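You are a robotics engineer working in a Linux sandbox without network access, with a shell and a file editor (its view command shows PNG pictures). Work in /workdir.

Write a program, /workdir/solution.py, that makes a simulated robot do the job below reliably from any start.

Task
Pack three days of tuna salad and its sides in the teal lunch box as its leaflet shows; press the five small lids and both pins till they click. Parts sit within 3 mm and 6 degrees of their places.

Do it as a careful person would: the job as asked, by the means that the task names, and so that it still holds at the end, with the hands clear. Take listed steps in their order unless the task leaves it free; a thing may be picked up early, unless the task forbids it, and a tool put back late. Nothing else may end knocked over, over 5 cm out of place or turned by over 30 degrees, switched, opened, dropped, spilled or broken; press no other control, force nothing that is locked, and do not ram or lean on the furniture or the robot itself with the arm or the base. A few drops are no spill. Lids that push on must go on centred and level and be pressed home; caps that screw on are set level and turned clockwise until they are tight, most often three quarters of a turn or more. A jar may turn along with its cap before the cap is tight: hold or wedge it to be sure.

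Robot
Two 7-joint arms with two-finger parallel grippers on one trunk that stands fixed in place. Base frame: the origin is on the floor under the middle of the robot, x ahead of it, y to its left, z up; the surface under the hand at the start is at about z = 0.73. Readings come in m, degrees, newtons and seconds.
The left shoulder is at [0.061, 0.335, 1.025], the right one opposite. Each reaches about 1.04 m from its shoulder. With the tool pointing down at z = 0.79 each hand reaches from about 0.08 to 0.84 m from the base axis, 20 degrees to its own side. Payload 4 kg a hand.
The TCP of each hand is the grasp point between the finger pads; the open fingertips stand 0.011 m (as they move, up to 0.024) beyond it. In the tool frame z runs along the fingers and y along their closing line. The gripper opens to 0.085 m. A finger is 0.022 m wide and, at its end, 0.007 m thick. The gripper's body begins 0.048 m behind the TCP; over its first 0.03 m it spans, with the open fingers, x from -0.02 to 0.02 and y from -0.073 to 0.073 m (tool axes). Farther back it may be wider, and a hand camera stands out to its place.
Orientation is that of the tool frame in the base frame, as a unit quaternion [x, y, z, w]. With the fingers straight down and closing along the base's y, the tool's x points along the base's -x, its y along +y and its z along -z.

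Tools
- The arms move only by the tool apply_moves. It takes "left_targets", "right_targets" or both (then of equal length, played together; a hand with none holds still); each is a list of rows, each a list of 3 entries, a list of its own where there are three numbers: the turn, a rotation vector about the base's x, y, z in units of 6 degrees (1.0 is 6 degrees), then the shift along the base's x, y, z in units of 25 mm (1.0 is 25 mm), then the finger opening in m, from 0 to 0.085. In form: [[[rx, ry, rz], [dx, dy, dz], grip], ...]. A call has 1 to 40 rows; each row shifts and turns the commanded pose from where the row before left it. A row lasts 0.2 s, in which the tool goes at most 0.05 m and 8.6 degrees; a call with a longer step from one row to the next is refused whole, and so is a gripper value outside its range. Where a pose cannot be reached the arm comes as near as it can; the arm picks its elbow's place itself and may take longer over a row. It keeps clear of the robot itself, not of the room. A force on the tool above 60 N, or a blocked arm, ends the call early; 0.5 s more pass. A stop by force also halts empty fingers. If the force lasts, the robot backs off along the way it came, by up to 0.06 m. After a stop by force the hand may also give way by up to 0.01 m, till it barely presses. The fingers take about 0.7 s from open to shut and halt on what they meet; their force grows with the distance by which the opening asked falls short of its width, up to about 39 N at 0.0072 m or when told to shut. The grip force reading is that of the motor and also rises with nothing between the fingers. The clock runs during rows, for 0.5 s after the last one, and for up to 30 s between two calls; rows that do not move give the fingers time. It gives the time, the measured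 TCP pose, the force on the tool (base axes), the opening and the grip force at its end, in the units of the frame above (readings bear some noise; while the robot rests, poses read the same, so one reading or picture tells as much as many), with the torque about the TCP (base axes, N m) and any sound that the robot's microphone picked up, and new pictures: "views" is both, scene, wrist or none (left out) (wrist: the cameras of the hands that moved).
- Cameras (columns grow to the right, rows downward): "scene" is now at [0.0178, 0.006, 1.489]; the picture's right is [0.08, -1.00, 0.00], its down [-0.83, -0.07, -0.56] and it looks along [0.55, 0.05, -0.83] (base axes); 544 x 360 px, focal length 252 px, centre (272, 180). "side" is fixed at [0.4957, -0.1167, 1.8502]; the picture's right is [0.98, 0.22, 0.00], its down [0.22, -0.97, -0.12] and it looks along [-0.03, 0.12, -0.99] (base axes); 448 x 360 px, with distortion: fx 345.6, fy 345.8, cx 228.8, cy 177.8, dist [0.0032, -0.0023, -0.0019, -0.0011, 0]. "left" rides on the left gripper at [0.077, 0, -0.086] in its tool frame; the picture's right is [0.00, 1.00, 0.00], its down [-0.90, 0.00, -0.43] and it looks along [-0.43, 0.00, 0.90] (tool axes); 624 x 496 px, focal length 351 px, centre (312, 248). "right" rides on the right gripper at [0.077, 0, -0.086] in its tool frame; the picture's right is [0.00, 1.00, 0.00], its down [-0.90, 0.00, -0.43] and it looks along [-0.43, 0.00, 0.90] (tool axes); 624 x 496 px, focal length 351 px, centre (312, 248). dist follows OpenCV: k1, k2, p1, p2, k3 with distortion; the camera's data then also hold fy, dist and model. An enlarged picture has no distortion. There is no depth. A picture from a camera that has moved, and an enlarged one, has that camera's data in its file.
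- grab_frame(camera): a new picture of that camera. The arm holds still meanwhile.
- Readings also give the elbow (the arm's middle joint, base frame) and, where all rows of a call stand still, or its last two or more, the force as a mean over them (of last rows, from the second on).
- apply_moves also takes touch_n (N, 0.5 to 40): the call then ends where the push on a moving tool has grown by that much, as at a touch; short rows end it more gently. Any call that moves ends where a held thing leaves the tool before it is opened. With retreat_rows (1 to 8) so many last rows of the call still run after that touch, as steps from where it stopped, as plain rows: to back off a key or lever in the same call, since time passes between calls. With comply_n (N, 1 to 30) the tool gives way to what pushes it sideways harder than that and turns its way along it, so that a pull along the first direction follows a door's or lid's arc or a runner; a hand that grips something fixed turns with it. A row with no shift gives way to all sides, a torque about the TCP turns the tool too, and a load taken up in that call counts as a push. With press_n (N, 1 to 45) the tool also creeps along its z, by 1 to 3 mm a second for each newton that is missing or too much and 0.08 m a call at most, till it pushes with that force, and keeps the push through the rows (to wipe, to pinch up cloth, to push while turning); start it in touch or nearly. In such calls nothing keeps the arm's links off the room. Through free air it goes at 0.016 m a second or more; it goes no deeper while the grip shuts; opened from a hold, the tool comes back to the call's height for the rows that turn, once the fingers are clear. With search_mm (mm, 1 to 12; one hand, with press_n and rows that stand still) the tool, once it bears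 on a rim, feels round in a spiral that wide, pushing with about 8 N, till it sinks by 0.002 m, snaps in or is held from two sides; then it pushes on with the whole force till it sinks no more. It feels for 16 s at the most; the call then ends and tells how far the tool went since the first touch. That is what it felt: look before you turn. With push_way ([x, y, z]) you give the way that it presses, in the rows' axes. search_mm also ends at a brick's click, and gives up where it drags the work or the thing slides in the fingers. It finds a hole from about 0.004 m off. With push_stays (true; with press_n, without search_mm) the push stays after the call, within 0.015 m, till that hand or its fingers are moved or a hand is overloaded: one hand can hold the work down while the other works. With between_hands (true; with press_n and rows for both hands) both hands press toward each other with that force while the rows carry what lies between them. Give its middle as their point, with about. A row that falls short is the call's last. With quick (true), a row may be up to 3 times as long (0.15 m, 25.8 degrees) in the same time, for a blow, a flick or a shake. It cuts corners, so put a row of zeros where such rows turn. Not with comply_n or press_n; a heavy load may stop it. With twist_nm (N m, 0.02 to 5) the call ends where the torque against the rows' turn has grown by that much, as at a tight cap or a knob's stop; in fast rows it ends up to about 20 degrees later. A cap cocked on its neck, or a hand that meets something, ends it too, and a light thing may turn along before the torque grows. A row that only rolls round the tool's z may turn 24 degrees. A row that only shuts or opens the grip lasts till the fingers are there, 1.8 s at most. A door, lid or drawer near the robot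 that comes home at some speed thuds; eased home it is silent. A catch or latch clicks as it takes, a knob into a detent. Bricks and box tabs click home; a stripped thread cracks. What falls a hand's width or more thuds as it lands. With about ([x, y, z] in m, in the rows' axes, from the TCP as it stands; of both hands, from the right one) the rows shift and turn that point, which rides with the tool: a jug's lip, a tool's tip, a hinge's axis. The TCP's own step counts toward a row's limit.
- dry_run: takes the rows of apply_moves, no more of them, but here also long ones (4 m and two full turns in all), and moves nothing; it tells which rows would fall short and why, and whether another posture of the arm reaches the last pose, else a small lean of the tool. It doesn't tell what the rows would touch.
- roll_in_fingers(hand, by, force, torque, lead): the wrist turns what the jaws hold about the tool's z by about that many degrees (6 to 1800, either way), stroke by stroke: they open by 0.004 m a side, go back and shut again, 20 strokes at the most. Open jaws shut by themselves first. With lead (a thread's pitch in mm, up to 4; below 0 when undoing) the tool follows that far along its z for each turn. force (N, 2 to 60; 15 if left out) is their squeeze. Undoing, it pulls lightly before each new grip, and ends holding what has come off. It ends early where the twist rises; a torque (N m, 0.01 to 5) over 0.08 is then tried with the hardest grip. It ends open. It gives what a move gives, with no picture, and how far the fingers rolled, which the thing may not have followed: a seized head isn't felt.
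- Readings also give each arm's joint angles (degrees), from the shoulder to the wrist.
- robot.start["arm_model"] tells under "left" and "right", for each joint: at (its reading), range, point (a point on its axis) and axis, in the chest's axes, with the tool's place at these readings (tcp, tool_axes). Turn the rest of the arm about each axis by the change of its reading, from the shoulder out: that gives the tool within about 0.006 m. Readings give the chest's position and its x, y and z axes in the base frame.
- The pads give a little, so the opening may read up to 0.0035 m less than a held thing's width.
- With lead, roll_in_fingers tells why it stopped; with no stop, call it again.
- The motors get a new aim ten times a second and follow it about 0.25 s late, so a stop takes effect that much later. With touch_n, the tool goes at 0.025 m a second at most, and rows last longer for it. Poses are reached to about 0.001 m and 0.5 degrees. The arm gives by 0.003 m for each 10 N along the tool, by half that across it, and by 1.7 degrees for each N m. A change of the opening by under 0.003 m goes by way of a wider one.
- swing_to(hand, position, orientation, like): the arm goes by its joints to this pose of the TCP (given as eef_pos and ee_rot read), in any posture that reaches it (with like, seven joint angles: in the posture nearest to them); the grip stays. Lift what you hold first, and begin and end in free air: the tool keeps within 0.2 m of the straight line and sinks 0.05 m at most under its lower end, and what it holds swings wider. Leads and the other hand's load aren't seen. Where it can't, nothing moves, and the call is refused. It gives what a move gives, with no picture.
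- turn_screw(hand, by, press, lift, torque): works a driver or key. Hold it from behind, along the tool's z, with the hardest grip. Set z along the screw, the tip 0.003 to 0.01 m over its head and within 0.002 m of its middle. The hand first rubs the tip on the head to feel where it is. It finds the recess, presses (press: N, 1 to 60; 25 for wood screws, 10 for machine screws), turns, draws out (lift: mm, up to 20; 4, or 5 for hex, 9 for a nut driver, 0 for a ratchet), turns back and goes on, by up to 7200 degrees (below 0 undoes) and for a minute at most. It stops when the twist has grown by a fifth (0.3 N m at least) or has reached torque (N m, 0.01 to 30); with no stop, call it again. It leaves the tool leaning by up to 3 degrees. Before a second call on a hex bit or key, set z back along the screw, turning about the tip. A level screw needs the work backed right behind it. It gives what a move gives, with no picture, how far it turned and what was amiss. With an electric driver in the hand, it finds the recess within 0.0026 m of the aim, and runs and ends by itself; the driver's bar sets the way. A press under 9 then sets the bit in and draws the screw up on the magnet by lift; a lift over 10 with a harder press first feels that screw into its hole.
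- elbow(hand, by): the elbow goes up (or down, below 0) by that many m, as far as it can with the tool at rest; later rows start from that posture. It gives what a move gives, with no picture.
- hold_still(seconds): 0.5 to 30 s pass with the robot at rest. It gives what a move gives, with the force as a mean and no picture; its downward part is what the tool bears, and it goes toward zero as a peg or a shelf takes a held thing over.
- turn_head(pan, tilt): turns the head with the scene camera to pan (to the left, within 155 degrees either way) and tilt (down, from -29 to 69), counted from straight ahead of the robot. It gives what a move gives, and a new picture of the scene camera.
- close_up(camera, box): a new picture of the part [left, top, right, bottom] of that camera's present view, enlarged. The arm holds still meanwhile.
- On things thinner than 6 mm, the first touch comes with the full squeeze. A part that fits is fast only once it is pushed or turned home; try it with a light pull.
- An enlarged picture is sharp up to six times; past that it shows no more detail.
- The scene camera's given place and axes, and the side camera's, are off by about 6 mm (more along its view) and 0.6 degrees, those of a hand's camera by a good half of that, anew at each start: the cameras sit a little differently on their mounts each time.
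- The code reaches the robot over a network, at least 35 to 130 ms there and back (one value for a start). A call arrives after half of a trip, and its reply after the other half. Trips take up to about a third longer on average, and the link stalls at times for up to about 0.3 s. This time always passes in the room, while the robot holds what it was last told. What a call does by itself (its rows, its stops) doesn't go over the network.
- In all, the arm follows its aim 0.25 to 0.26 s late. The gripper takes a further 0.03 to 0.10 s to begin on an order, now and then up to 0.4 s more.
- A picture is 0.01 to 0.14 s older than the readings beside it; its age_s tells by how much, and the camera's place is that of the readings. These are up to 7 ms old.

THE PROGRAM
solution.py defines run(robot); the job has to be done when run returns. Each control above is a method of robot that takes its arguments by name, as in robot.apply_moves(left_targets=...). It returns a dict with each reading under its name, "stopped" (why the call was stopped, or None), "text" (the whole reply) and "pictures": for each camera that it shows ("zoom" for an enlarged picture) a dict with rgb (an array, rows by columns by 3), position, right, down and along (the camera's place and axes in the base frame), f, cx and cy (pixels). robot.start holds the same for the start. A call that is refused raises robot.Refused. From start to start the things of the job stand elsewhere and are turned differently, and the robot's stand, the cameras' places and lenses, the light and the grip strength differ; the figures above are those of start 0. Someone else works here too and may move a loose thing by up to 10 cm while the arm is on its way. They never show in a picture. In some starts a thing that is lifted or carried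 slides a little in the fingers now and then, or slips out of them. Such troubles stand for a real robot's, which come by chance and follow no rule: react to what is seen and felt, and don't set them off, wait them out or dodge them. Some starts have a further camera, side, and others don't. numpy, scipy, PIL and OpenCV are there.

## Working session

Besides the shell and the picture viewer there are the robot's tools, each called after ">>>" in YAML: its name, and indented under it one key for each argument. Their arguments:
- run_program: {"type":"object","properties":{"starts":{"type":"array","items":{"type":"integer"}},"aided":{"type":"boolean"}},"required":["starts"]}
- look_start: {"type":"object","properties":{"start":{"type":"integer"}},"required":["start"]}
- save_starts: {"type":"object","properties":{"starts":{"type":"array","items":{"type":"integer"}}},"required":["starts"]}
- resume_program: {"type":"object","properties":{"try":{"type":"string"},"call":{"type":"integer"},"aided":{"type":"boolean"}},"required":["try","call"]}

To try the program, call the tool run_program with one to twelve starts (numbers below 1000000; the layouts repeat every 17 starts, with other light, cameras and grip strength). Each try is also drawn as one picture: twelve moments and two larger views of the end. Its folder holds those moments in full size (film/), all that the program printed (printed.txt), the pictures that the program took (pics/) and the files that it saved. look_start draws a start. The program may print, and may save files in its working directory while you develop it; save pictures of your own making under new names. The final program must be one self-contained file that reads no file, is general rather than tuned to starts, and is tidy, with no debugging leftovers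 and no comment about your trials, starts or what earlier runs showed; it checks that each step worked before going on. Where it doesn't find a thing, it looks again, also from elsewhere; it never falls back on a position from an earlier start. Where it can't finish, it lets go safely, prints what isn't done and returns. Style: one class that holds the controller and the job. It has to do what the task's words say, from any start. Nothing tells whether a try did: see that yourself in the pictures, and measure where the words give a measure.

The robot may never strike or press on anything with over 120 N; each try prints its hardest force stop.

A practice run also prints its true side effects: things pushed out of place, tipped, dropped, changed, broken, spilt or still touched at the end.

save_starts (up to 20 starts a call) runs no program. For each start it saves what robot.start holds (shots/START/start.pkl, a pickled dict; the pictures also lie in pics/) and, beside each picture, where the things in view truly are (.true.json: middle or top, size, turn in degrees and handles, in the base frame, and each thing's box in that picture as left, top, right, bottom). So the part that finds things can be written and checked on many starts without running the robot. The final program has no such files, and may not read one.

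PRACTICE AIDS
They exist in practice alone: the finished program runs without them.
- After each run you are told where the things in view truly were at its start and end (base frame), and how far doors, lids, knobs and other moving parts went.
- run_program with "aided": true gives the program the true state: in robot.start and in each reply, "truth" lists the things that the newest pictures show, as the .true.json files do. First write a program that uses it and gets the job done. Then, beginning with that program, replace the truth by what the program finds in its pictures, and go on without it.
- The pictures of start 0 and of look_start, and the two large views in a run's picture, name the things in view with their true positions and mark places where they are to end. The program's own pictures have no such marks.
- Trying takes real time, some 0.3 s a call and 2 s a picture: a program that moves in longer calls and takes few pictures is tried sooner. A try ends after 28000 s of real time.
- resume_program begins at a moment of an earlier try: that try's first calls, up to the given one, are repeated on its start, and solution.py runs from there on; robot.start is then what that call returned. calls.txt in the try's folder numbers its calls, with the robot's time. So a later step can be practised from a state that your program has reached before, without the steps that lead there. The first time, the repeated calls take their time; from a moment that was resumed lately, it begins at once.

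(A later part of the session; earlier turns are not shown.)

```bash
cd /workdir && cat dev/p2_vision.py
```

```text
# ------------------------------------------------------------------------------------------------------ vision

def project(view, points):
    seen = (points - view.pose[:3, 3]) @ view.pose[:3, :3]
    return view.centre + view.f * seen[..., :2] / np.maximum(seen[..., 2:], 0.01)


def blot_out(view, pieces):
    """A copy of the view in which whatever lies behind these convex pieces counts as unseen."""
    clear = view.clear.copy()
    for points in pieces:
        cv2.fillConvexPoly(clear, cv2.convexHull(project(view, points).round().astype(np.int32)), 0)
    return SimpleNamespace(**{**vars(view), "clear": clear})


def balanced(rgb, gains):
    """The picture with its colours balanced; an overexposed channel counts as bright as the brightest."""
    image = rgb * gains
    return np.where(rgb > 240, image.max(axis=2, keepdims=True), image)


def colour_map(view, colour):
    """1 where the view shows that colour, else 0."""
    if not view.maps:
        grey = view.image.mean(axis=2)
        coarse = cv2.GaussianBlur(grey, (0, 0), 2)
        grain = 10 * abs(cv2.GaussianBlur(grey, (0, 0), 0.7) - coarse) / (coarse + 10)
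        hsv = cv2.cvtColor(cv2.GaussianBlur(view.image, (0, 0), 0.8) / 255, cv2.COLOR_RGB2HSV)
        view.maps["hsv"] = np.int16(np.dstack([hsv, cv2.GaussianBlur(grain, (0, 0), 2)]) * 50)
    if colour not in view.maps:
        low, high = np.array(COLOURS[colour]) * 50.0
        view.maps[colour] = 1 & np.bitwise_or(*(cv2.inRange(view.maps["hsv"], low + lap, high + lap)
                                                for lap in (0, np.array([360 * 50, 0, 0, 0]))))
    return view.maps[colour]


def likeness(views, shape, pose):
    """How well the colours in the views suit that part at that pose, up to 1."""
    total = 0.0
    for colour, weight, points in shape.marks:
        hits = seen = 0
        for view in views:
            at = project(view, carry(pose, points)).astype(np.float32)[None]
            clear = cv2.remap(view.clear, at, None, cv2.INTER_NEAREST)
            hits += np.count_nonzero(clear * cv2.remap(colour_map(view, colour), at, None, cv2.INTER_NEAREST))
            seen += np.count_nonzero(clear)
        total += weight * hits / (seen + 1.0)
    return total


def edge_profiles(view, points, contrast, pivot, step):
    """Edge strength across each stretch of a convex piece's silhouette, and how a move of the piece shifts it."""
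    hull = points[cv2.convexHull(project(view, points).astype(np.float32), returnPoints=False)[:, 0]]
    spots, side = evenly(hull, lambda length: 4 * max(int(length / 0.004), 10))
    corners = project(view, hull)
    normal = (np.roll(corners, -1, axis=0) - corners)[side, ::-1] * [1, -1]
    normal /= norm(normal, axis=1, keepdims=True) + 1e-9
    at, depth = project(view, spots), np.maximum((spots - view.pose[:3, 3]) @ view.pose[:3, 2], 0.01)
    pitch = max(0.6, step * view.f / depth.mean())
    grid = (at[:, None] + normal[:, None] * pitch * np.arange(-16.5, 17)[:, None]).astype(np.float32)
    seen = cv2.remap(view.clear, grid[:, 14:20].copy(), None, cv2.INTER_NEAREST).reshape(-1, 24).all(axis=1)
    colour = cv2.remap(view.image, grid, None, cv2.INTER_LINEAR, borderMode=cv2.BORDER_REPLICATE)
    colour = colour.reshape(-1, 4, 34, 3).mean(axis=1)
    drop = (colour[:, :-3] + colour[:, 1:-2] - colour[:, 2:-1] - colour[:, 3:]) / 2
    edge = norm(drop, axis=2) / 1.73 if contrast is None else np.maximum(drop @ np.float32(contrast), 0)
    slope = np.column_stack([normal * view.f, -np.sum(normal * (at - view.centre), axis=1)]) / depth[:, None]
    slope = slope @ view.pose[:3, :3].T / pitch
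    lever = np.hstack([slope, np.cross(spots - pivot, slope)]).reshape(-1, 4, 6).mean(axis=1)
    return edge[seen], lever[seen]


def fit_edges(views, edges, pose, spread, about, steps=(0.8, 0.4, 0.25, 0.25)):
    """Moves a part till its silhouettes lie on the edges in the views; gives its pose and the share of them found.

    spread says how far it may be off, in mm and degrees, along and around the axes of the pose `about`.
    """
    basis = np.kron(np.eye(2), about[:3, :3]) * np.r_[np.multiply(spread[:3], MM), np.radians(spread[3:])]
    pivot, total, chance = about[:3, 3].copy(), np.zeros(6), np.random.default_rng(0)
    for step in steps:
        found = [edge_profiles(view, carry(pose, points), contrast, pivot, step * MM)
                 for view in views for points, contrast in edges]
        if sum(len(edge) for edge, _ in found) < 12:
            return pose, 0.0
        edge, lever = np.vstack([edge for edge, _ in found]), np.vstack([lever for _, lever in found]) @ basis
        rows, before, middle, after = np.arange(len(edge)), edge[:, :-2], edge[:, 1:-1], edge[:, 2:]
        peak = (middle > before) & (middle >= after)
        place = np.arange(-14, 15) + peak * (after - before) / (2 * np.maximum(2 * middle - after - before, 1e-6))
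        strength = (peak * middle ** 2 / (middle ** 2 + 16)).astype(np.float32)
        move = np.zeros(6)
        if step > 0.3:
            table = np.pad(cv2.GaussianBlur(strength, (0, 1), 1.2), ((0, 0), (1, 1)))
            reach = np.minimum(1, 4 / np.sqrt(np.mean(lever ** 2, axis=0) + 1e-9))
            for share in (1, 0.4):
                tries = move + np.vstack([np.zeros(6), chance.normal(size=(800, 6))]) * reach * share
                columns = np.clip(np.float32(tries) @ np.float32(lever.T) + 15.5, 0, 30).astype(np.int32)
                move = tries[np.argmax(table[rows, columns].mean(axis=1) - 0.002 * np.sum((tries + total) ** 2, 1))]
        for tolerance in (2.5, 2.0, 1.5, 1.5):
            miss = place - (lever @ move)[:, None]
            weight = strength * np.exp(-0.5 * (miss / tolerance) ** 2)
            best = weight.argmax(axis=1)
            miss, weight = miss[rows, best], weight[rows, best]
            move = move + np.linalg.solve(lever.T @ (lever * weight[:, None]) / 4 + np.eye(6),
                                          lever.T @ (weight * miss) / 4 - total - move)
        total += move
        pose = frame(pivot) @ nudge(basis @ move) @ frame(-pivot) @ pose
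        pivot += (basis @ move)[:3]
    return pose, float(weight.mean())


def cross_rays(one, pixels, other, other_pixels):
    """For matched pixels of two views: by how much their rays miss each other, where, and the size of a pixel there."""
    rays = [np.column_stack([(at - view.centre) / view.f, np.ones(len(at))]) @ view.pose[:3, :3].T
            for view, at in ((one, pixels), (other, other_pixels))]
    base, normal = other.pose[:3, 3] - one.pose[:3, 3], np.cross(*rays)
    size = np.sum(normal ** 2, axis=1) + 1e-12
    far, other_far = (np.sum(np.cross(base, ray) * normal, axis=1) / size for ray in rays[::-1])
    return (normal @ base / np.sqrt(size), one.pose[:3, 3] + rays[0] * far[:, None],
            np.hypot(far / one.f, other_far / other.f))


def match_features(views):
    sift = cv2.SIFT_create(contrastThreshold=0.012, enable_precise_upscale=True)
    features = []
    for view in views:
        keys, looks = sift.detectAndCompute(cv2.cvtColor(view.rgb, cv2.COLOR_RGB2GRAY),
                                            cv2.erode(view.clear, np.ones((41, 41))))
        small = [index for index, key in enumerate(keys) if key.size < 14]
        if len(small) > 2:
            features.append((view, np.array([keys[index].pt for index in small]), looks[small]))
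    matches = []
    for (one, pixels, looks), (other, other_pixels, other_looks) in combinations(features, 2):
        pairs = [(best.queryIdx, best.trainIdx) for best, second in cv2.BFMatcher().knnMatch(looks, other_looks, k=2)
                 if best.distance < 0.75 * second.distance]
        if pairs:
            here, there = pixels[[pair[0] for pair in pairs]], other_pixels[[pair[1] for pair in pairs]]
            miss, spot, _ = cross_rays(one, here, other, there)
            good = (abs(miss) < 0.01) & (spot[:, 2] > 0.65) & (spot[:, 2] < 1.0)
            if good.sum() > 2:
                matches.append((one, here[good], other, there[good]))
    return matches


def grid_over(middle, half, cell=0.002):
    return SimpleNamespace(corner=np.subtract(middle[:2], half), cell=cell,
                           size=tuple(int(2 * side / cell) for side in np.broadcast_to(half, 2)))


def paint(mask, grid, points, value):
    """Fills the cells under the convex hull of the points."""
    cells = np.int32((points[:, :2] - grid.corner) / grid.cell)[:, ::-1].copy()
    cv2.fillConvexPoly(mask, cv2.convexHull(cells), value)


def cell_places(grid, chosen, z):
    return np.column_stack([grid.corner + grid.cell * np.argwhere(chosen), np.broadcast_to(z, grid.size)[chosen]])


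def passing_height(grid, points, tools, riding):
    """The height at which the tool, with these points riding on it, gets over the points along these poses."""
    def cells(places):
        return tuple(np.clip((places[:, :2] - grid.corner) / grid.cell, 0, np.subtract(grid.size, 1)).astype(int).T)

    tops = np.full(grid.size, FLOORS[1] + 0.04, np.float32)
    np.maximum.at(tops, cells(points), points[:, 2])
    tops = cv2.dilate(tops, cv2.getStructuringElement(cv2.MORPH_ELLIPSE, (21, 21)))
    return 0.015 + max(np.max(tops[cells(carry(tool, riding))] - riding @ tool[2, :3]) for tool in tools)


def flatten(view, image, grid, z):
    """The image as it would lie on the level plane at height z, cell by cell of the grid."""
    axes = view.pose[:3, :3].T
    lens = np.array([[view.f, 0, view.centre[0]], [0, view.f, view.centre[1]], [0, 0, 1]])
    plane = np.column_stack([axes[:, 1] * grid.cell, axes[:, 0] * grid.cell,
                             axes @ (np.r_[grid.corner, z] - view.pose[:3, 3])])
    return cv2.warpPerspective(image, lens @ plane, grid.size[::-1], flags=cv2.INTER_LINEAR | cv2.WARP_INVERSE_MAP)


def colour_layer(views, colour, grid, z):
    """For each cell at height z, the share of the views that show that colour there."""
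    shown = sum(flatten(view, 15 * colour_map(view, colour) * view.clear, grid, z) / np.float32(15) for view in views)
    return shown / (sum(flatten(view, view.clear, grid, z) for view in views) + np.float32(0.4))


def colour_peaks(views, shape, area, floors):
    """Upright poses on these floor heights at which the colours suit the part, best first."""
    thin = min(np.ptp(shape.body, axis=0)) < 0.005
    grid = grid_over(*area, cell=0.004 if shape.radius > 0.04 and not thin else 0.002)
    layers, reach = {}, int((shape.radius + 0.02) / grid.cell)
    best, best_yaw, best_floor = (np.zeros(grid.size, np.float32) for _ in range(3))
    for yaw in [0] if shape.round else np.arange(-90, 90, 3 if thin else 6):
        for floor in floors:
            kernels = {}
            for colour, weight, points in shape.marks:
                layer = colour, round(floor + points[0, 2], 3)
                if layer not in layers:
                    layers[layer] = colour_layer(views, colour, grid, layer[1])
                kernel = kernels.setdefault(layer, np.zeros((2 * reach + 1, 2 * reach + 1), np.float32))
                cells = np.rint((points @ turn("z", yaw).T)[:, :2] / grid.cell).astype(int) + reach
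                np.add.at(kernel, tuple(cells.T), weight / len(points))
            score = sum(cv2.filter2D(layers[layer], -1, kernel, borderType=cv2.BORDER_CONSTANT)
                        for layer, kernel in kernels.items())
            best_yaw[score > best], best_floor[score > best] = yaw, floor
            best = np.maximum(best, score)
    while best.max() > 0.15:
        cell = np.unravel_index(best.argmax(), best.shape)
        pose = frame([*(grid.corner + grid.cell * np.array(cell)), best_floor[cell]], turn("z", best_yaw[cell]))
        yield pose
        paint(best, grid, carry(pose, shape.body + np.sign(shape.body) * 0.012), 0)


def laid_down(shape, place, heading):
    """The pose of a part that lies on its side with its heart over `place` and its top toward `heading`."""
    return frame(place + UP * 0.9 * shape.radius, turn("z", heading) @ turn("y", 84)) @ frame(-UP * shape.heart)


def showing(views, place):
    """The views in which a place is in the picture and not hidden."""
    return [view for view in views
            if cv2.remap(view.clear, np.float32(project(view, place))[None, None], None, cv2.INTER_NEAREST).any()]


def best_fit(views, shape, guesses, spread, steps=(0.8, 0.4, 0.25, 0.25)):
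    return max((fit_edges(views, shape.edges, pose, spread, upper_middle(shape, pose), steps) for pose in guesses),
               key=lambda fit: fit[1])


def measure(views, shape, rough, floors, upset):
    """The pose of a part whose colours show around `rough`, and how sure that is, up to 1.

    It may stand or lie on its side and, if it was upset, also lean on something.
    """
    shown = carry(rough, UP * shape.marks[0][2][0, 2])
    views = [view for view in views if np.all(abs(project(view, shown) - view.centre) < 1.1 * view.f)]
    guesses = [raised(rough, floor - rough[2, 3]) @ frame(axes=turn("z", yaw)) for yaw in (0, 180)[:1 + shape.hollow]
               for floor in sorted(floors, key=lambda floor: abs(floor - rough[2, 3]))[:3]]
    spread = (4, 4, 4, 10, 10, 0) if shape.round else (4, 4, 4, 2, 2, 3)
    fits = [best_fit(views, shape, guesses, spread)]
    fits.append(best_fit(views, shape, [fits[0][0]], spread, (0.5, 0.31, 0.25)))
    awry = [rough @ frame(axes=turn("z", yaw)) for yaw in range(0, 180, 180 if shape.round or shape.large else 15)]
    if shape.heart:
        awry += [laid_down(shape, np.r_[shown[:2], floor], heading) for heading in range(0, 360, 30)
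                 for floor in sorted(floors, key=lambda floor: abs(floor + shape.radius - shown[2]))[:2]]
    if upset:
        awry += [frame(shown, rough[:3, :3] @ turn("z", toward) @ turn("y", lean) @ turn("z", -toward))
                 @ frame(rough[:3, 3] - shown) for lean in (12, 30, 55) for toward in range(0, 360, 45)]
    if max(sure for _, sure in fits) < 0.6 + 0.15 * upset:
        pose = best_fit(views, shape, awry, (5, 5, 5, 8, 8, 10), (0.8, 0.5))[0]
        fits.append(best_fit(views, shape, [pose], (3, 3, 3, 4, 4, 4), (0.5, 0.31, 0.25, 0.25)))
    return max(fits, key=lambda fit: fit[1])


def calibrate(views):
    """For each hand, how its camera truly sits on the mount and the gains that balance its colours.

    Matched features must lie on rays that meet, and the finger pads must show where the gripper has them.
    """
    matches, pads, gains = match_features(views), {}, {}

    def errors(guess, scale):
        mounts = dict(zip(HANDS, map(nudge, guess.reshape(2, 6))))
        for view in views:
            view.pose = view.tool @ MOUNT @ mounts[view.hand]
        misses = np.concatenate([miss / pixel for miss, _, pixel in (cross_rays(*match) for match in matches)])
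        return np.concatenate([2 * scale * np.sign(misses) * np.sqrt(np.log1p((misses / scale) ** 2)),
                               guess * np.tile(np.repeat([250, 150], 3), 2),
                               *[carry(MOUNT @ mounts[hand], place) / 0.0001 for hand, place in pads.items()]])

    guess = least_squares(errors, np.zeros(12), x_scale=1e-3, args=[1.5]).x
    for hand, mount in zip(HANDS, guess.reshape(2, 6)):
        own = [view for view in views if view.hand == hand]
        mean = SimpleNamespace(image=np.float32(np.mean([view.rgb for view in own], axis=0)), f=own[0].f,
                               centre=own[0].centre, clear=np.ones_like(own[0].clear), pose=MOUNT @ nudge(mount))
        pose = fit_edges([mean], pad_edges(own[0].opening), np.eye(4), (3, 3, 4, 0.2, 0.2, 0.2), np.eye(4),
                         (0.6, 0.31, 0.15, 0.15))[0]
        pads[hand] = (inv(mean.pose) @ pose)[:3, 3]
        columns, rows = np.rint(project(mean, carry(pose, block([10.8], [-47, 47], range(-20, 1, 5))))).astype(int).T
        gains[hand] = np.float32(128 / mean.image[rows, columns].mean(axis=0))
    guess = least_squares(errors, guess, x_scale=1e-3, args=[0.4]).x
    return dict(zip(HANDS, map(nudge, guess.reshape(2, 6)))), gains


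def relief(views, grid, heights):
    """Points at which the fine detail of at least three views agrees: the edges of whatever stands on the table."""
    details = []
    for view in views:
        light = np.log(view.image.mean(axis=2) + 15)
        detail = cv2.GaussianBlur(light, (0, 0), 1) - cv2.GaussianBlur(light, (0, 0), 3)
        detail /= np.sqrt(cv2.GaussianBlur(detail ** 2, (0, 0), 3) + 0.012 ** 2)
        clear = cv2.erode(view.clear, np.ones((9, 9)))
        details.append(np.float32(np.dstack([detail * clear, clear])))
    best, top = np.zeros(grid.size, np.float32), np.zeros(grid.size)
    for z in heights:
        total = squares = count = 0
        for view, detail in zip(views, details):
            flat, seen = cv2.split(flatten(view, detail, grid, z))
            total, squares, count = total + flat, squares + flat * flat, count + seen
        agreement = cv2.blur((total * total - squares) / (count * (count - 1) + 2), (5, 5)) * (count > 2.5)
        top[agreement > best] = z
        best = np.maximum(best, agreement)
    return cell_places(grid, best > 0.4, top)
```

```bash
cd /workdir && sed -n 1,300p dev/p3_job.py
```

```text
# --------------------------------------------------------------------------------------------------------- job

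TOUCH = 4
PAUSE = [[0, 0, 0], [0, 0, 0]]
TRIES = 8
# Sideways offsets in mm at which a part feels for its seat, one after the other.
FEELS = [(0, 0), (0, 0), (1.2, 0), (-1.2, 0), (0, 1.2), (0, -1.2), (2, 2), (-2, -2), (2, -2), (-2, 2)]


class LunchPacker:
    """Works with one arm at a time while the other is parked. A RuntimeError stands for a setback."""

    def __init__(self, robot):
        self.robot, self.state, self.hand = robot, dict(robot.start), HANDS[0]
        self.opening, self.load = dict.fromkeys(HANDS, WIDEST), dict.fromkeys(HANDS)
        self.drifts = {hand: [] for hand in HANDS}
        self.mounts, self.gains = dict.fromkeys(HANDS, np.eye(4)), dict.fromkeys(HANDS, np.float32(1))
        self.things = [SimpleNamespace(name=name, number=number, shape=shape, pose=None, known=False, clicked=False,
                                       covered=False) for name, shape in KINDS.items() for number in range(shape.count)]
        self.stack, self.floors, self.shunned = self.things[:1], FLOORS, []
        self.grid = grid_over(*TABLE)
        self.board, self.clutter = None, np.zeros((0, 3))

    # ---- moving

    def tool(self):
        axes = Rotation.from_quat(self.state[self.hand + "_ee_rot"]).as_matrix()
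        return frame(self.state[self.hand + "_eef_pos"], axes)

    def width(self):
        return self.state[self.hand + "_width"]

    def play(self, rows, **guard):
        """Runs rows of turn and shift; tells whether a touch ended them."""
        hand, thing = self.hand, self.load[self.hand]
        for first in range(0, len(rows), 40):
            targets = [[*row, self.opening[hand]] for row in rows[first:first + 40]]
            reply = self.robot.apply_moves(**{hand + "_targets": targets}, **guard)
            self.state.update(reply)
            if reply["stopped"]:
                break
        if thing:
            thing.pose = self.tool() @ thing.hold
            thing.clicked |= any(sound in str(reply.get("heard")) for sound in ("snap", "click"))
            if self.width() < thing.shape.width - (0.004 if thing.shape.width > 0.01 else 0.0017):
                self.load[hand], thing.known = None, False
                raise RuntimeError(f"the {thing.name} slipped out of the fingers")
        if reply["stopped"] and not guard:
            raise RuntimeError(reply["stopped"])
        return bool(reply["stopped"])

    def heading(self):
        """The tool's heading, counted on beyond a half turn the way that the wrist is wound."""
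        heading = heading_and_lean(self.tool()[:3, :3])[0]
        wrist = self.state[self.hand + "_joint angles"][6] * self.state["arm_model"][self.hand]["axis"][6][2]
        return heading if abs(heading) < 150 else heading % 360 - 360 * (wrist < 0)

    def move(self, *goals, start=None, pace=0.045, still=0, **guard):
        """Goes from the measured pose through the goals in straight lines."""
        here, heading, rows = self.tool() if start is None else start, self.heading(), []
        for goal in goals:
            poses = way(here, heading, goal, pace)
            rows += [[(Rotation.from_matrix(after[:3, :3] @ before[:3, :3].T).as_rotvec(degrees=True) / 6).tolist(),
                      ((after - before)[:3, 3] / 0.025).tolist()] for before, after in zip(poses, poses[1:])] + [PAUSE]
            here, heading = goal, heading_and_lean(goal[:3, :3])[0]
        return self.play(rows[:-1] + [PAUSE] * still, **guard)

    def route(self, goal):
        """The way to the goal: up as far as the things in between need, across, and down."""
        here, thing = self.tool(), self.load[self.hand]
        blocks = hand_blocks(self.width(), max(self.width(), self.opening[self.hand]))
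        riding = [block(np.linspace(x0, x1, 9), np.linspace(-y, y, 9), [front]) for x0, x1, _, y, front in blocks]
        riding += [carry(thing.hold, thing.shape.body[::3])] if thing else []
        level = min(SURVEY_HEIGHT, passing_height(self.grid, np.vstack([self.bodies(thing), self.clutter]),
                                                  way(here, self.heading(), goal, 0.01), np.vstack(riding)))

        def climb(pose):
            rise = level - pose[2, 3]
            top = within_reach(self.hand, raised(pose, rise))
            if rise < 0.003:
                return []
            straight = apart(top, raised(pose, rise))[0] < 0.001
            return [top] if straight else [within_reach(self.hand, raised(pose, min(rise, 0.05))), top]

        return climb(here) + climb(goal)[::-1] + [goal]

    def travel(self, goal):
        for _ in range(2):
            self.move(*self.route(goal), still=2)
            if np.all(np.less(apart(self.tool(), goal), (0.012, 5))):
                return
        self.fail(goal, f"the {self.hand} arm falls short")

    def creep(self, goals, pace):
        """Goes slowly through the goals, guarded by touch; tells whether it touched something.

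        From the second goal on it makes up only half of the error that it reads, as the rest is the joints' play.
        """
        start = self.tool()
        for goal in goals:
            if self.move(goal, start=start, pace=pace, touch_n=TOUCH):
                return True
            start = (goal + self.tool()) / 2
        return False

    def grip(self, opening):
        self.opening[self.hand] = opening
        self.play([PAUSE] * 2)

    def park(self):
        side = np.sign(SHOULDERS[self.hand][1])
        self.travel(frame((0.35, side * 0.55, 1.0), tool_axes(side * 30)))

    def use(self, hand):
        if hand != self.hand:
            self.park()
            self.hand = hand

    def fail(self, tool, why):
        """Gives up a try; later plans avoid this pose of the tool."""
        self.shunned.append((self.hand, tool))
        raise RuntimeError(why)

    # ---- looking

    def look(self):
        picture = self.robot.grab_frame(camera=self.hand)["pictures"][self.hand]
        axes = Rotation.from_matrix(np.column_stack([picture[axis] for axis in ("right", "down", "along")]))
        felt = self.tool() @ MOUNT
        self.drifts[self.hand].append(np.r_[felt[:3, 3] - picture["position"],
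                                            (Rotation.from_matrix(felt[:3, :3]) * axes.inv()).as_rotvec()])
        return self.develop(SimpleNamespace(
            hand=self.hand, rgb=np.ascontiguousarray(picture["rgb"], np.uint8), f=picture["f"], opening=self.width(),
            centre=np.array([picture["cx"], picture["cy"]]) - 0.5, place=np.array(picture["position"]), axes=axes))

    def develop(self, view):
        """Places a picture by the calibration and the arm's readings, balances it and masks the gripper."""
        drift = np.mean(self.drifts[view.hand][-8:], axis=0)
        view.tool = frame(view.place + drift[:3], (Rotation.from_rotvec(drift[3:]) * view.axes).as_matrix()) @ inv(MOUNT)
        view.pose, view.image = view.tool @ MOUNT @ self.mounts[view.hand], balanced(view.rgb, self.gains[view.hand])
        view.clear, view.maps = np.ones(view.rgb.shape[:2], np.uint8), {}
        return blot_out(view, [carry(view.tool, piece) for piece in hand_pieces(view.opening)])

    def survey(self, hands, shift=(0, 0)):
        views = []
        for hand in hands:
            self.use(hand)
            self.opening[hand], own = WIDEST, []
            for x, y, heading, pitch in SURVEY:
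                if hand == "left":
                    y, heading = 2 * MIDLINE - y, -heading
                self.travel(frame((x + shift[0], y + shift[1], SURVEY_HEIGHT), tool_axes(heading, pitch)))
                own.append(self.look())
            views += [self.develop(view) for view in own]
        return views

    def sightings(self, views, shape, area, floors, wanted):
        """Where a kind of part is seen in the area, each with a worth that exceeds 1 where there is little doubt."""
        upset, found = floors is not FLOORS, []
        sunk = {floor + shape.radius - shape.marks[0][2][0, 2] for floor in floors if shape.heart and upset}
        for rough in islice(colour_peaks(views, shape, area, {*floors, *sunk}), shape.count + 6):
            count = len(showing(views, upper_middle(shape, rough)[:3, 3]))
            if sum(worth > 1 for worth, _, _ in found) < wanted and count > 1 and self.is_vacant(shape, rough):
                pose, sure = measure(views, shape, rough, floors, upset)
                like = likeness(views, shape, pose)
                if sure > 0.48 and like > 0.25:
                    found.append(((sure + like) * count / (count + 1), shape, pose))
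        return found

    def identify(self, views, reach=1.0):
        """Finds the things whose places aren't known. One that was lost may have fallen, also on other things."""
        for name, shape in KINDS.items():
            wanted = [thing for thing in self.things if thing.name == name and not thing.known]
            if not wanted:
                continue
            if wanted[0].pose is None:
                found = self.sightings(views, shape, TABLE, FLOORS, len(wanted))
            else:
                area = (wanted[0].pose[:3, 3], reach) if reach < 0.5 else TABLE
                floors = tuple(np.arange(self.floors[0], solid(self.top())[:, 2].max() + 0.007, 0.012))
                found = [sighting for form in (shape, FALLEN.get(name)) if form
                         for sighting in self.sightings(views, form, area, floors, len(wanted))]
            for _, form, pose in sorted(found, key=lambda sighting: -sighting[0]):
                if wanted and self.is_vacant(form, pose):
                    wanted[-1].shape = form
                    self.record(wanted.pop(), pose)

    def is_vacant(self, shape, pose):
        middle = carry(pose, UP * shape.height / 2)
        return not any(inside(thing, middle, 0.002) for thing in self.things if thing.known and not thing.shape.large)

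    def record(self, thing, pose):
        """Notes where a thing is; whatever is packed goes along with the lunch box."""
        pose = levelled(thing.shape, pose, self.floors)
        if thing is self.top() and thing.pose is not None:
            shift = pose @ inv(thing.pose)
            for packed in self.stack:
                packed.pose = shift @ packed.pose
        thing.pose, thing.known = pose, True

    def top(self):
        """The uppermost of box, tier and box lid that is packed."""
        return [thing for thing in self.stack if thing.shape.large][-1]

    def map_table(self):
        """Calibrates the cameras, finds the parts, and maps the board and whatever else stands around."""
        views = self.survey(HANDS)
        self.mounts, self.gains = calibrate(views)
        views = [self.develop(view) for view in views]
        self.identify(views)
        self.find_lost()
        board = self.top().pose[2, 3]
        table, board = self.floors = board - (FLOORS[1] - FLOORS[0]), board
        self.board = cv2.morphologyEx(np.uint8(colour_layer(views, "wood", self.grid, board) > 0.4),
                                      cv2.MORPH_OPEN, np.ones((5, 5)))
        points = relief(views, self.grid, np.r_[table - 0.003:0.85:0.003, 0.85:1.0:0.006])
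        points = points[points[:, 2] > board + 0.005]
        for thing in self.things:
            points = points[~inside(thing, np.minimum(points, (1, 1, solid(thing)[:, 2].max())), 0.01)]
            around = carry(thing.pose, thing.shape.body + np.sign(thing.shape.body) * 0.006)
            paint(self.board, self.grid, around, int(thing.shape.stands and abs(thing.pose[2, 3] - board) < 0.001))
        self.clutter = points

    def find_lost(self):
        """Looks for things whose places aren't known: first with the nearer hand, then from elsewhere with both."""
        free = [hand for hand in HANDS if not self.load[hand]]
        for shift in ((0, 0), (0.04, 0.06), (-0.06, -0.06), None):
            lost = [thing for thing in self.things if not thing.known]
            if not lost:
                return
            if shift is None:
                raise LookupError("can't find the " + ", the ".join(thing.name for thing in lost))
            near = {HANDS[int(thing.pose[1, 3] < MIDLINE)] for thing in lost if thing.pose is not None}
            hands = [hand for hand in free if hand in near and not any(shift)] or free
            self.identify(self.survey(hands, shift), reach=1.0 if any(shift) else 0.28)

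    def refit(self, thing, views):
        """Measures a thing where it is believed to be; gives how far off that was, or None if it isn't there."""
        others = [other for other in self.things if other is not thing and other.known and (
            any(other is load for load in self.load.values())
            or thing.shape.hollow and not other.shape.large and inside(thing, other.pose[:3, 3], 0))]
        views = [blot_out(view, map(solid, others)) for view in views]
        lean = 0.3 if thing.shape.large else 1.5
        pose, sure = best_fit(views, thing.shape, [thing.pose], (1, 1, 0.4, lean, lean, 0.7), (0.31, 0.25, 0.25))
        moved = best_fit(views, thing.shape, [thing.pose], (3, 3, 2, lean, lean, 2))
        if moved[1] > sure + 0.05:
            pose, sure = moved
        if sure < 0.45:
            return None
        off = misfit(thing.shape, pose, thing.pose)[0]
        self.record(thing, pose)
        return off

    def confirm(self, thing, views):
        """Makes sure that a thing is at rest where it is believed to be."""
        for _ in range(3):
            off = self.refit(thing, views)
            if off is not None and off < 0.0025:
                return
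            if off is None:
                break
            views = [self.look()]
        thing.known = False
        raise RuntimeError(f"the {thing.name} isn't where it was")

    def inspect(self, *things):
        """Confirms things that lie together, from two sides."""
        place = carry(things[0].pose, UP * things[0].shape.height) + (-0.04, 0, 0.09)
        tools = [frame(place + (0, 0.03 * side, 0), tool_axes(50 * side, 10)) for side in (1, -1)]
        self.use(min(HANDS, key=lambda hand: max(strain(hand, tool) for tool in tools) + 0.5 * (hand != self.hand)))
        self.opening[self.hand], views = WIDEST, []
        for tool in tools:
            self.travel(within_reach(self.hand, tool))
            views.append(self.look())
        for thing in things:
            self.confirm(thing, views)

    def check_hold(self, thing, view):
        """Measures how a thing sits in the fingers; gives how far and by what angle it has slid."""
        before, pads = view.tool @ thing.hold, view.tool @ frame((0, 0, fingertip(view.opening) - 0.003))

        def fit(sag, pitch, spread, doubt):
            guess = pads @ frame(axes=turn("y", pitch)) @ inv(pads) @ raised(before, -sag * MM)
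            pose, sure = fit_edges([view], thing.shape.edges, guess, spread, view.tool)
            return pose, sure - doubt - 0.002 * (abs(sag) + abs(pitch))

        fits = [fit(sag, 0, (0.7, 0.3, 2 if sag else 1, 0.7, 0.7, 0.5), 0) for sag in (0, 5, 10, -5)]
        fits += [fit(sag, 0, (2, 0.3, 2, 1, 3, 0.5), 0.04) for sag in (0, 7)]
        if max(sure for _, sure in fits) < 0.55:
            fits += [fit(sag, pitch, (4, 1, 4, 5, 6, 2), 0.04) for sag in (0, 7) for pitch in range(-45, 46, 15)]
        pose, sure = max(fits, key=lambda fit: fit[1])
        thing.hold, thing.firm = inv(view.tool) @ pose, sure > 0.45
        thing.pose = self.tool() @ thing.hold
        return misfit(thing.shape, pose, before)

    # ---- planning

    def bodies(self, but):
```

```bash
cd /workdir && sed -n 300,600p dev/p3_job.py
```

```text
    def bodies(self, but):
        return np.vstack([np.zeros((0, 3)), *(solid(thing) for thing in self.things if thing.known and thing is not but)])

    def holds(self, thing, pose, grips):
        """For each hand and grip, the price of holding the thing at this pose, and its best turn about its own axis."""
        shape, floor = thing.shape, carry(pose, thing.shape.body)[:, 2].min()
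        around = grid_over(pose[:3, 3], 0.16, 0.008)
        hard = np.vstack([self.bodies(thing), cell_places(around, np.ones(around.size, bool), floor)])
        soft = np.vstack([self.clutter, cell_places(self.grid, self.board > 0, self.floors[1])[::3]])
        hard, soft = (points[(norm(points[:, :2] - pose[:2, 3], axis=1) < 0.15 + norm(shape.grip_at))
                             & (points[:, 2] >= floor + spare)] for points, spare in ((hard, 0), (soft, 0.003)))
        blocks = hand_blocks(shape.width, shape.width + 0.006)
        prices, poses = np.full((len(HANDS), len(grips)), np.inf), {}
        for yaw in range(0, 360, 9 if shape.round else 360):
            turned = pose @ frame(axes=turn("z", yaw))
            for index, grip in enumerate(grips):
                tool = turned @ grip
                lean = 180 - tilt(tool)
                if lean > 63 or abs(tool[2, 1]) > 0.5:
                    continue
                gap, soft_gap = clearance(tool, blocks, hard), clearance(tool, blocks, soft)
                price = (lean / 60 + (lean / 55) ** 4 + abs(tool[2, 1]) + 3 * max(0, 1 - gap / 0.006) ** 2
                         + 10 * (gap < 0) + 2 * min(2.5, max(0, 1 - soft_gap / 0.006) ** 2))
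                for row, hand in enumerate(HANDS):
                    effort = max(strain(hand, tool), strain(hand, tool @ frame((0, 0, -0.045))))
                    failures = sum(other == hand and np.all(np.less(apart(tool, failed), (0.06, 20)))
                                   for other, failed in self.shunned)
                    total = price + 0.3 * effort + 3 * effort ** 4 + 1.5 * failures
                    if effort < 1 and total < prices[row, index]:
                        prices[row, index], poses[row, index] = total, turned
        return SimpleNamespace(prices=prices, poses=poses)

    def free_places(self, thing):
        """Roomy places on the board, in reach of both arms, where the thing can be set down in between."""
        free = self.board.copy()
        for other in self.things:
            if other is not thing:
                paint(free, self.grid, solid(other), 0)
        free[tuple(np.int32((self.clutter[:, :2] - self.grid.corner) / self.grid.cell).T)] = 0
        room = cv2.distanceTransform(free, cv2.DIST_L2, 5) * self.grid.cell - thing.shape.radius
        places, room = cell_places(self.grid, room > 0.006, self.floors[1]), room[room > 0.006]
        far = np.max([norm((places - shoulder)[:, :2], axis=1) for shoulder in SHOULDERS.values()], axis=0)
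        chosen = []
        for place in places[np.argsort(np.maximum(far - 0.66, 0) / 3 - np.minimum(room, 0.03) + 0.01 * far)]:
            if len(chosen) < 4 and all(norm(place - other) > 0.05 for other in chosen):
                chosen.append(place)
        return chosen

    def plan(self, thing, goal):
        """The first leg of the cheapest way to the goal: straight there, or by way of a free place for a new grip."""
        shape, holder = thing.shape, next((hand for hand in HANDS if self.load[hand]), None)
        lying = bool(shape.heart and tilt(thing.pose) > 45)
        grips = grips_on(shape, lying) + ([inv(thing.hold)] if holder else [])
        start = self.holds(thing, thing.pose, grips)
        end = self.holds(thing, facing_like(goal, thing.pose) if shape is KINDS[thing.name] else thing.pose, grips)
        if holder:
            start.prices[:] = np.inf
            start.prices[HANDS.index(holder), -1] = 0
            end.prices[:, -1] += 5 * (not thing.firm)
        ends = [(0, end)]

        def cheapest(node):
            return min(((rest + np.min(node.prices + other.prices), other) for rest, other in ends), key=lambda way: way[0])

        for legs in (1, 2):
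            if cheapest(start)[0] < start.prices.min() + end.prices.min() + legs:
                break
            places = self.free_places(thing)
            if legs == 1:
                rests = [frame(place, turn("z", yaw)) for place in places if shape.stands
                         for yaw in range(0, 360, 360 if shape.round else 90)]
            else:
                rests = [laid_down(shape, place, yaw) for place in places[:2] if lying for yaw in range(0, 360, 45)]
            nodes = [self.holds(thing, rest, grips) for rest in rests]
            ends += [(1 + cheapest(node)[0], node) for node in nodes]
        price, node = cheapest(start)
        if not np.isfinite(price):
            raise LookupError(f"there is no way to grip the {thing.name}")
        choice = np.unravel_index(np.argmin(start.prices + node.prices), node.prices.shape)
        return SimpleNamespace(hand=HANDS[choice[0]], grip=grips[choice[1]], start=start.poses.get(choice),
                               end=node.poses[choice], final=node is end)

    # ---- handling

    def opening_at(self, thing, tool):
        """How wide the fingers open around a thing: by half of the room that is behind them, within bounds."""
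        room = clearance(tool, hand_blocks(thing.shape.width, thing.shape.width), self.bodies(thing))
        return thing.shape.width + np.clip(room, 0.004, 0.009)

    def back_off(self, shape):
        self.move(within_reach(self.hand, self.tool() @ frame((0, 0, -shape.depth - 0.025))), still=2)

    def grasp(self, shape, tool):
        """Creeps in to the tool's pose and shuts the fingers; gives how far off they are, once they hold the part."""
        opening, deeper = self.opening[self.hand], 0.002 * (shape.height < 0.005)
        self.creep([tool @ frame((0, 0, z)) for z in (-shape.depth - 0.003, deeper)], pace=0.004)
        if (inv(tool) @ self.tool())[2, 3] > -0.003:
            self.grip(0.0)
            if abs(self.width() - shape.width) < (0.003 if shape.width > 0.01 else 0.0015):
                return frame((inv(self.tool()) @ tool)[:3, 3] * (1, 0, 1))
            self.grip(opening)
        self.back_off(shape)
        return None

    def pick(self, thing, grip):
        self.opening[self.hand] = self.opening_at(thing, thing.pose @ grip)
        self.travel(thing.pose @ grip @ frame((0, 0, -thing.shape.depth - 0.025)))
        self.confirm(thing, [self.look()])
        off = self.grasp(thing.shape, thing.pose @ grip)
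        if off is None:
            self.fail(thing.pose @ grip, f"the fingers didn't get hold of the {thing.name}")
        self.load[self.hand], thing.hold, thing.home = thing, off @ inv(grip), thing.pose
        thing.firm, thing.clicked = True, False

    def release(self, thing):
        self.load[self.hand] = None
        self.grip(self.opening_at(thing, self.tool()))
        self.back_off(thing.shape)

    def turn_over(self, thing):
        """Passes a fallen thing to the other hand, which takes it by what should be its top."""
        giver, taker, shape = self.hand, HANDS[self.hand == "left"], KINDS[thing.name]
        self.travel(meeting(giver, shape.round))
        self.check_hold(thing, self.look())
        middle = thing.pose @ frame(UP * thing.shape.height / 2)
        poses = [middle @ frame(axes=turn("z", yaw) @ turn("y", 180 if shape.round else 90)) @ frame(-UP * shape.height / 2)
                 for yaw in range(0, 360, 5 if shape.round else 180)]
        pose, grip = min(product(poses, [grip for grip in grips_on(shape, False) if tilt(grip) > 179]),
                         key=lambda choice: apart(np.matmul(*choice), meeting(taker, shape.round))[1])
        self.hand, self.opening[taker] = taker, shape.width + 0.016
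        try:
            self.move(pose @ grip @ frame((0, 0, -0.06)), still=2)
            off = self.grasp(shape, pose @ grip)
            if off is None:
                raise RuntimeError(f"the {taker} hand didn't get hold of the {thing.name}")
        except RuntimeError:
            self.use(giver)
            raise
        self.hand = giver
        self.release(thing)
        self.use(taker)
        self.load[taker], thing.shape, thing.pose, thing.hold, thing.firm = thing, shape, pose, off @ inv(grip), True

    def hover(self, thing, goal, rise):
        """Carries the thing to above the goal and measures how it sits in the fingers there."""
        self.travel(raised(goal @ inv(thing.hold), rise))
        view, firm = self.look(), thing.firm
        if np.any(np.greater(self.check_hold(thing, view), (0.012, 10))) and thing.firm or firm > thing.firm:
            raise RuntimeError(f"the {thing.name} has slid in the fingers")
        return view

    def set_down(self, thing, goal):
        """Puts the thing on the board, to be gripped anew."""
        self.hover(thing, goal, 0.03)
        tool = goal @ inv(thing.hold)
        self.creep([raised(tool, 0.012), raised(tool, -0.005)], pace=0.002)
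        if thing.firm and abs(thing.pose[2, 3] - goal[2, 3]) > 0.006:
            self.fail(tool, f"the {thing.name} didn't come to rest on the board")
        self.release(thing)
        self.confirm(thing, [self.look()])

    def lower(self, thing, goal, step):
        """Lowers the thing into its seat and presses it home; tells whether it got there."""
        tool = goal @ inv(thing.hold)
        self.creep([raised(tool, height) for height in (step.entry + 0.01, step.entry + 0.003, -0.01)], pace=0.002)
        left = thing.pose[2, 3] - goal[2, 3]
        if step.push and left < step.entry - 0.002 and (not thing.clicked if thing.shape.clicks else left > 0.0015):
            self.move(raised(self.tool(), -max(left, 0.004) - 0.0008 * step.push), pace=0.002, touch_n=step.push)
            left = thing.pose[2, 3] - goal[2, 3]
        return thing.clicked if thing.shape.clicks else left < max(0.0028, step.entry / 4)

    def seat(self, thing, goal, base, step):
        """Puts the thing into its place on the base, which is measured once more from above it."""
        top, place = self.top(), inv(base.pose) @ goal
        rise = max(step.entry, solid(top)[:, 2].max() - goal[2, 3] if top.shape.hollow else 0) + 0.02
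        view = self.hover(thing, goal, rise)
        for x, y in FEELS:
            if not thing.shape.large:
                self.confirm(top, [view])
            if base.shape.round:
                self.refit(base, [view])
            goal = frame((x * MM, y * MM, 0)) @ base.pose @ place
            if self.lower(thing, goal, step):
                self.release(thing)
                thing.pose = base.pose @ place
                if not thing.clicked:
                    self.verify(thing)
                return
            self.move(raised(self.tool(), goal[2, 3] + rise - thing.pose[2, 3]), pace=0.01, still=2)
            view = self.look()
            self.check_hold(thing, view)
        self.fail(goal @ inv(thing.hold), f"the {thing.name} doesn't go into its place")

    def verify(self, thing):
        """Measures a thing that has just been let go; a long one shows its height and lean only from the sides."""
        if thing.shape.large or not thing.shape.stands:
            self.inspect(thing)
        else:
            view = self.look()
            self.refit(self.top(), [view])
            self.confirm(thing, [view])

    def is_packed(self, thing, base, step):
        """Whether a thing has clicked home or is seen in its place; a near miss gets a second look."""
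        if any(self.load.values()) or thing.shape is not KINDS[thing.name]:
            return False
        if thing.shape.clicks:
            return thing.clicked
        off = np.divide(misfit(thing.shape, thing.pose, base.pose @ step.seat), (0.0028, 4)).max()
        if 1 < off < 2 and not thing.shape.large:
            self.inspect(thing, self.top())
            off = np.divide(misfit(thing.shape, thing.pose, base.pose @ step.seat), (0.0028, 4)).max()
        return off <= 1

    def pack(self, step):
        """Does one step of the leaflet, and tries again after a setback."""
        loose = [thing for thing in self.things if thing.name == step.name and thing not in self.stack]
        thing = max(loose, key=lambda thing: thing.pose[1, 3])
        base = next(thing for thing in self.stack if thing.name == step.on and not thing.covered)
        for _ in range(TRIES):
            try:
                self.find_lost()
                if self.is_packed(thing, base, step):
                    thing.pose, base.covered = facing_like(thing.pose, base.pose @ step.seat), base.shape.round
                    self.stack.append(thing)
                    return
                in_hand = any(self.load.values())
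                if thing.shape.large and not in_hand:
                    self.inspect(self.top())
                leg = self.plan(thing, base.pose @ step.seat)
                self.use(leg.hand)
                if not in_hand:
                    thing.pose = leg.start
                    self.pick(thing, leg.grip)
                if thing.shape is not KINDS[thing.name]:
                    self.turn_over(thing)
                elif leg.final:
                    self.seat(thing, leg.end, base, step)
                else:
                    self.set_down(thing, leg.end)
            except (RuntimeError, self.robot.Refused) as setback:
                print(f"Trying again: {setback}.")
        raise LookupError(f"the {step.name} couldn't be put in its place")

    def finish(self):
        """Puts back what is still held and takes the hands clear."""
        for hand in HANDS:
            thing = self.load[hand]
            if thing:
                self.use(hand)
                tool = frame((thing.home - thing.pose)[:3, 3]) @ self.tool()
                self.travel(within_reach(hand, raised(tool, 0.05)))
                self.move(raised(tool, -0.03), touch_n=TOUCH)
                self.release(thing)
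        self.park()

    def run(self):
        done = 0
        try:
            self.map_table()
            for step in STEPS:
                self.pack(step)
                done += 1
            print("The lunch box is packed and pinned shut.")
        except (LookupError, RuntimeError, self.robot.Refused) as trouble:
            print(f"Stopped: {trouble}. Not done: {', '.join(step.name for step in STEPS[done:])}.")
        try:
            self.finish()
        except (RuntimeError, self.robot.Refused) as trouble:
            print(f"The hands aren't clear: {trouble}.")


def run(robot):
    LunchPacker(robot).run()
```

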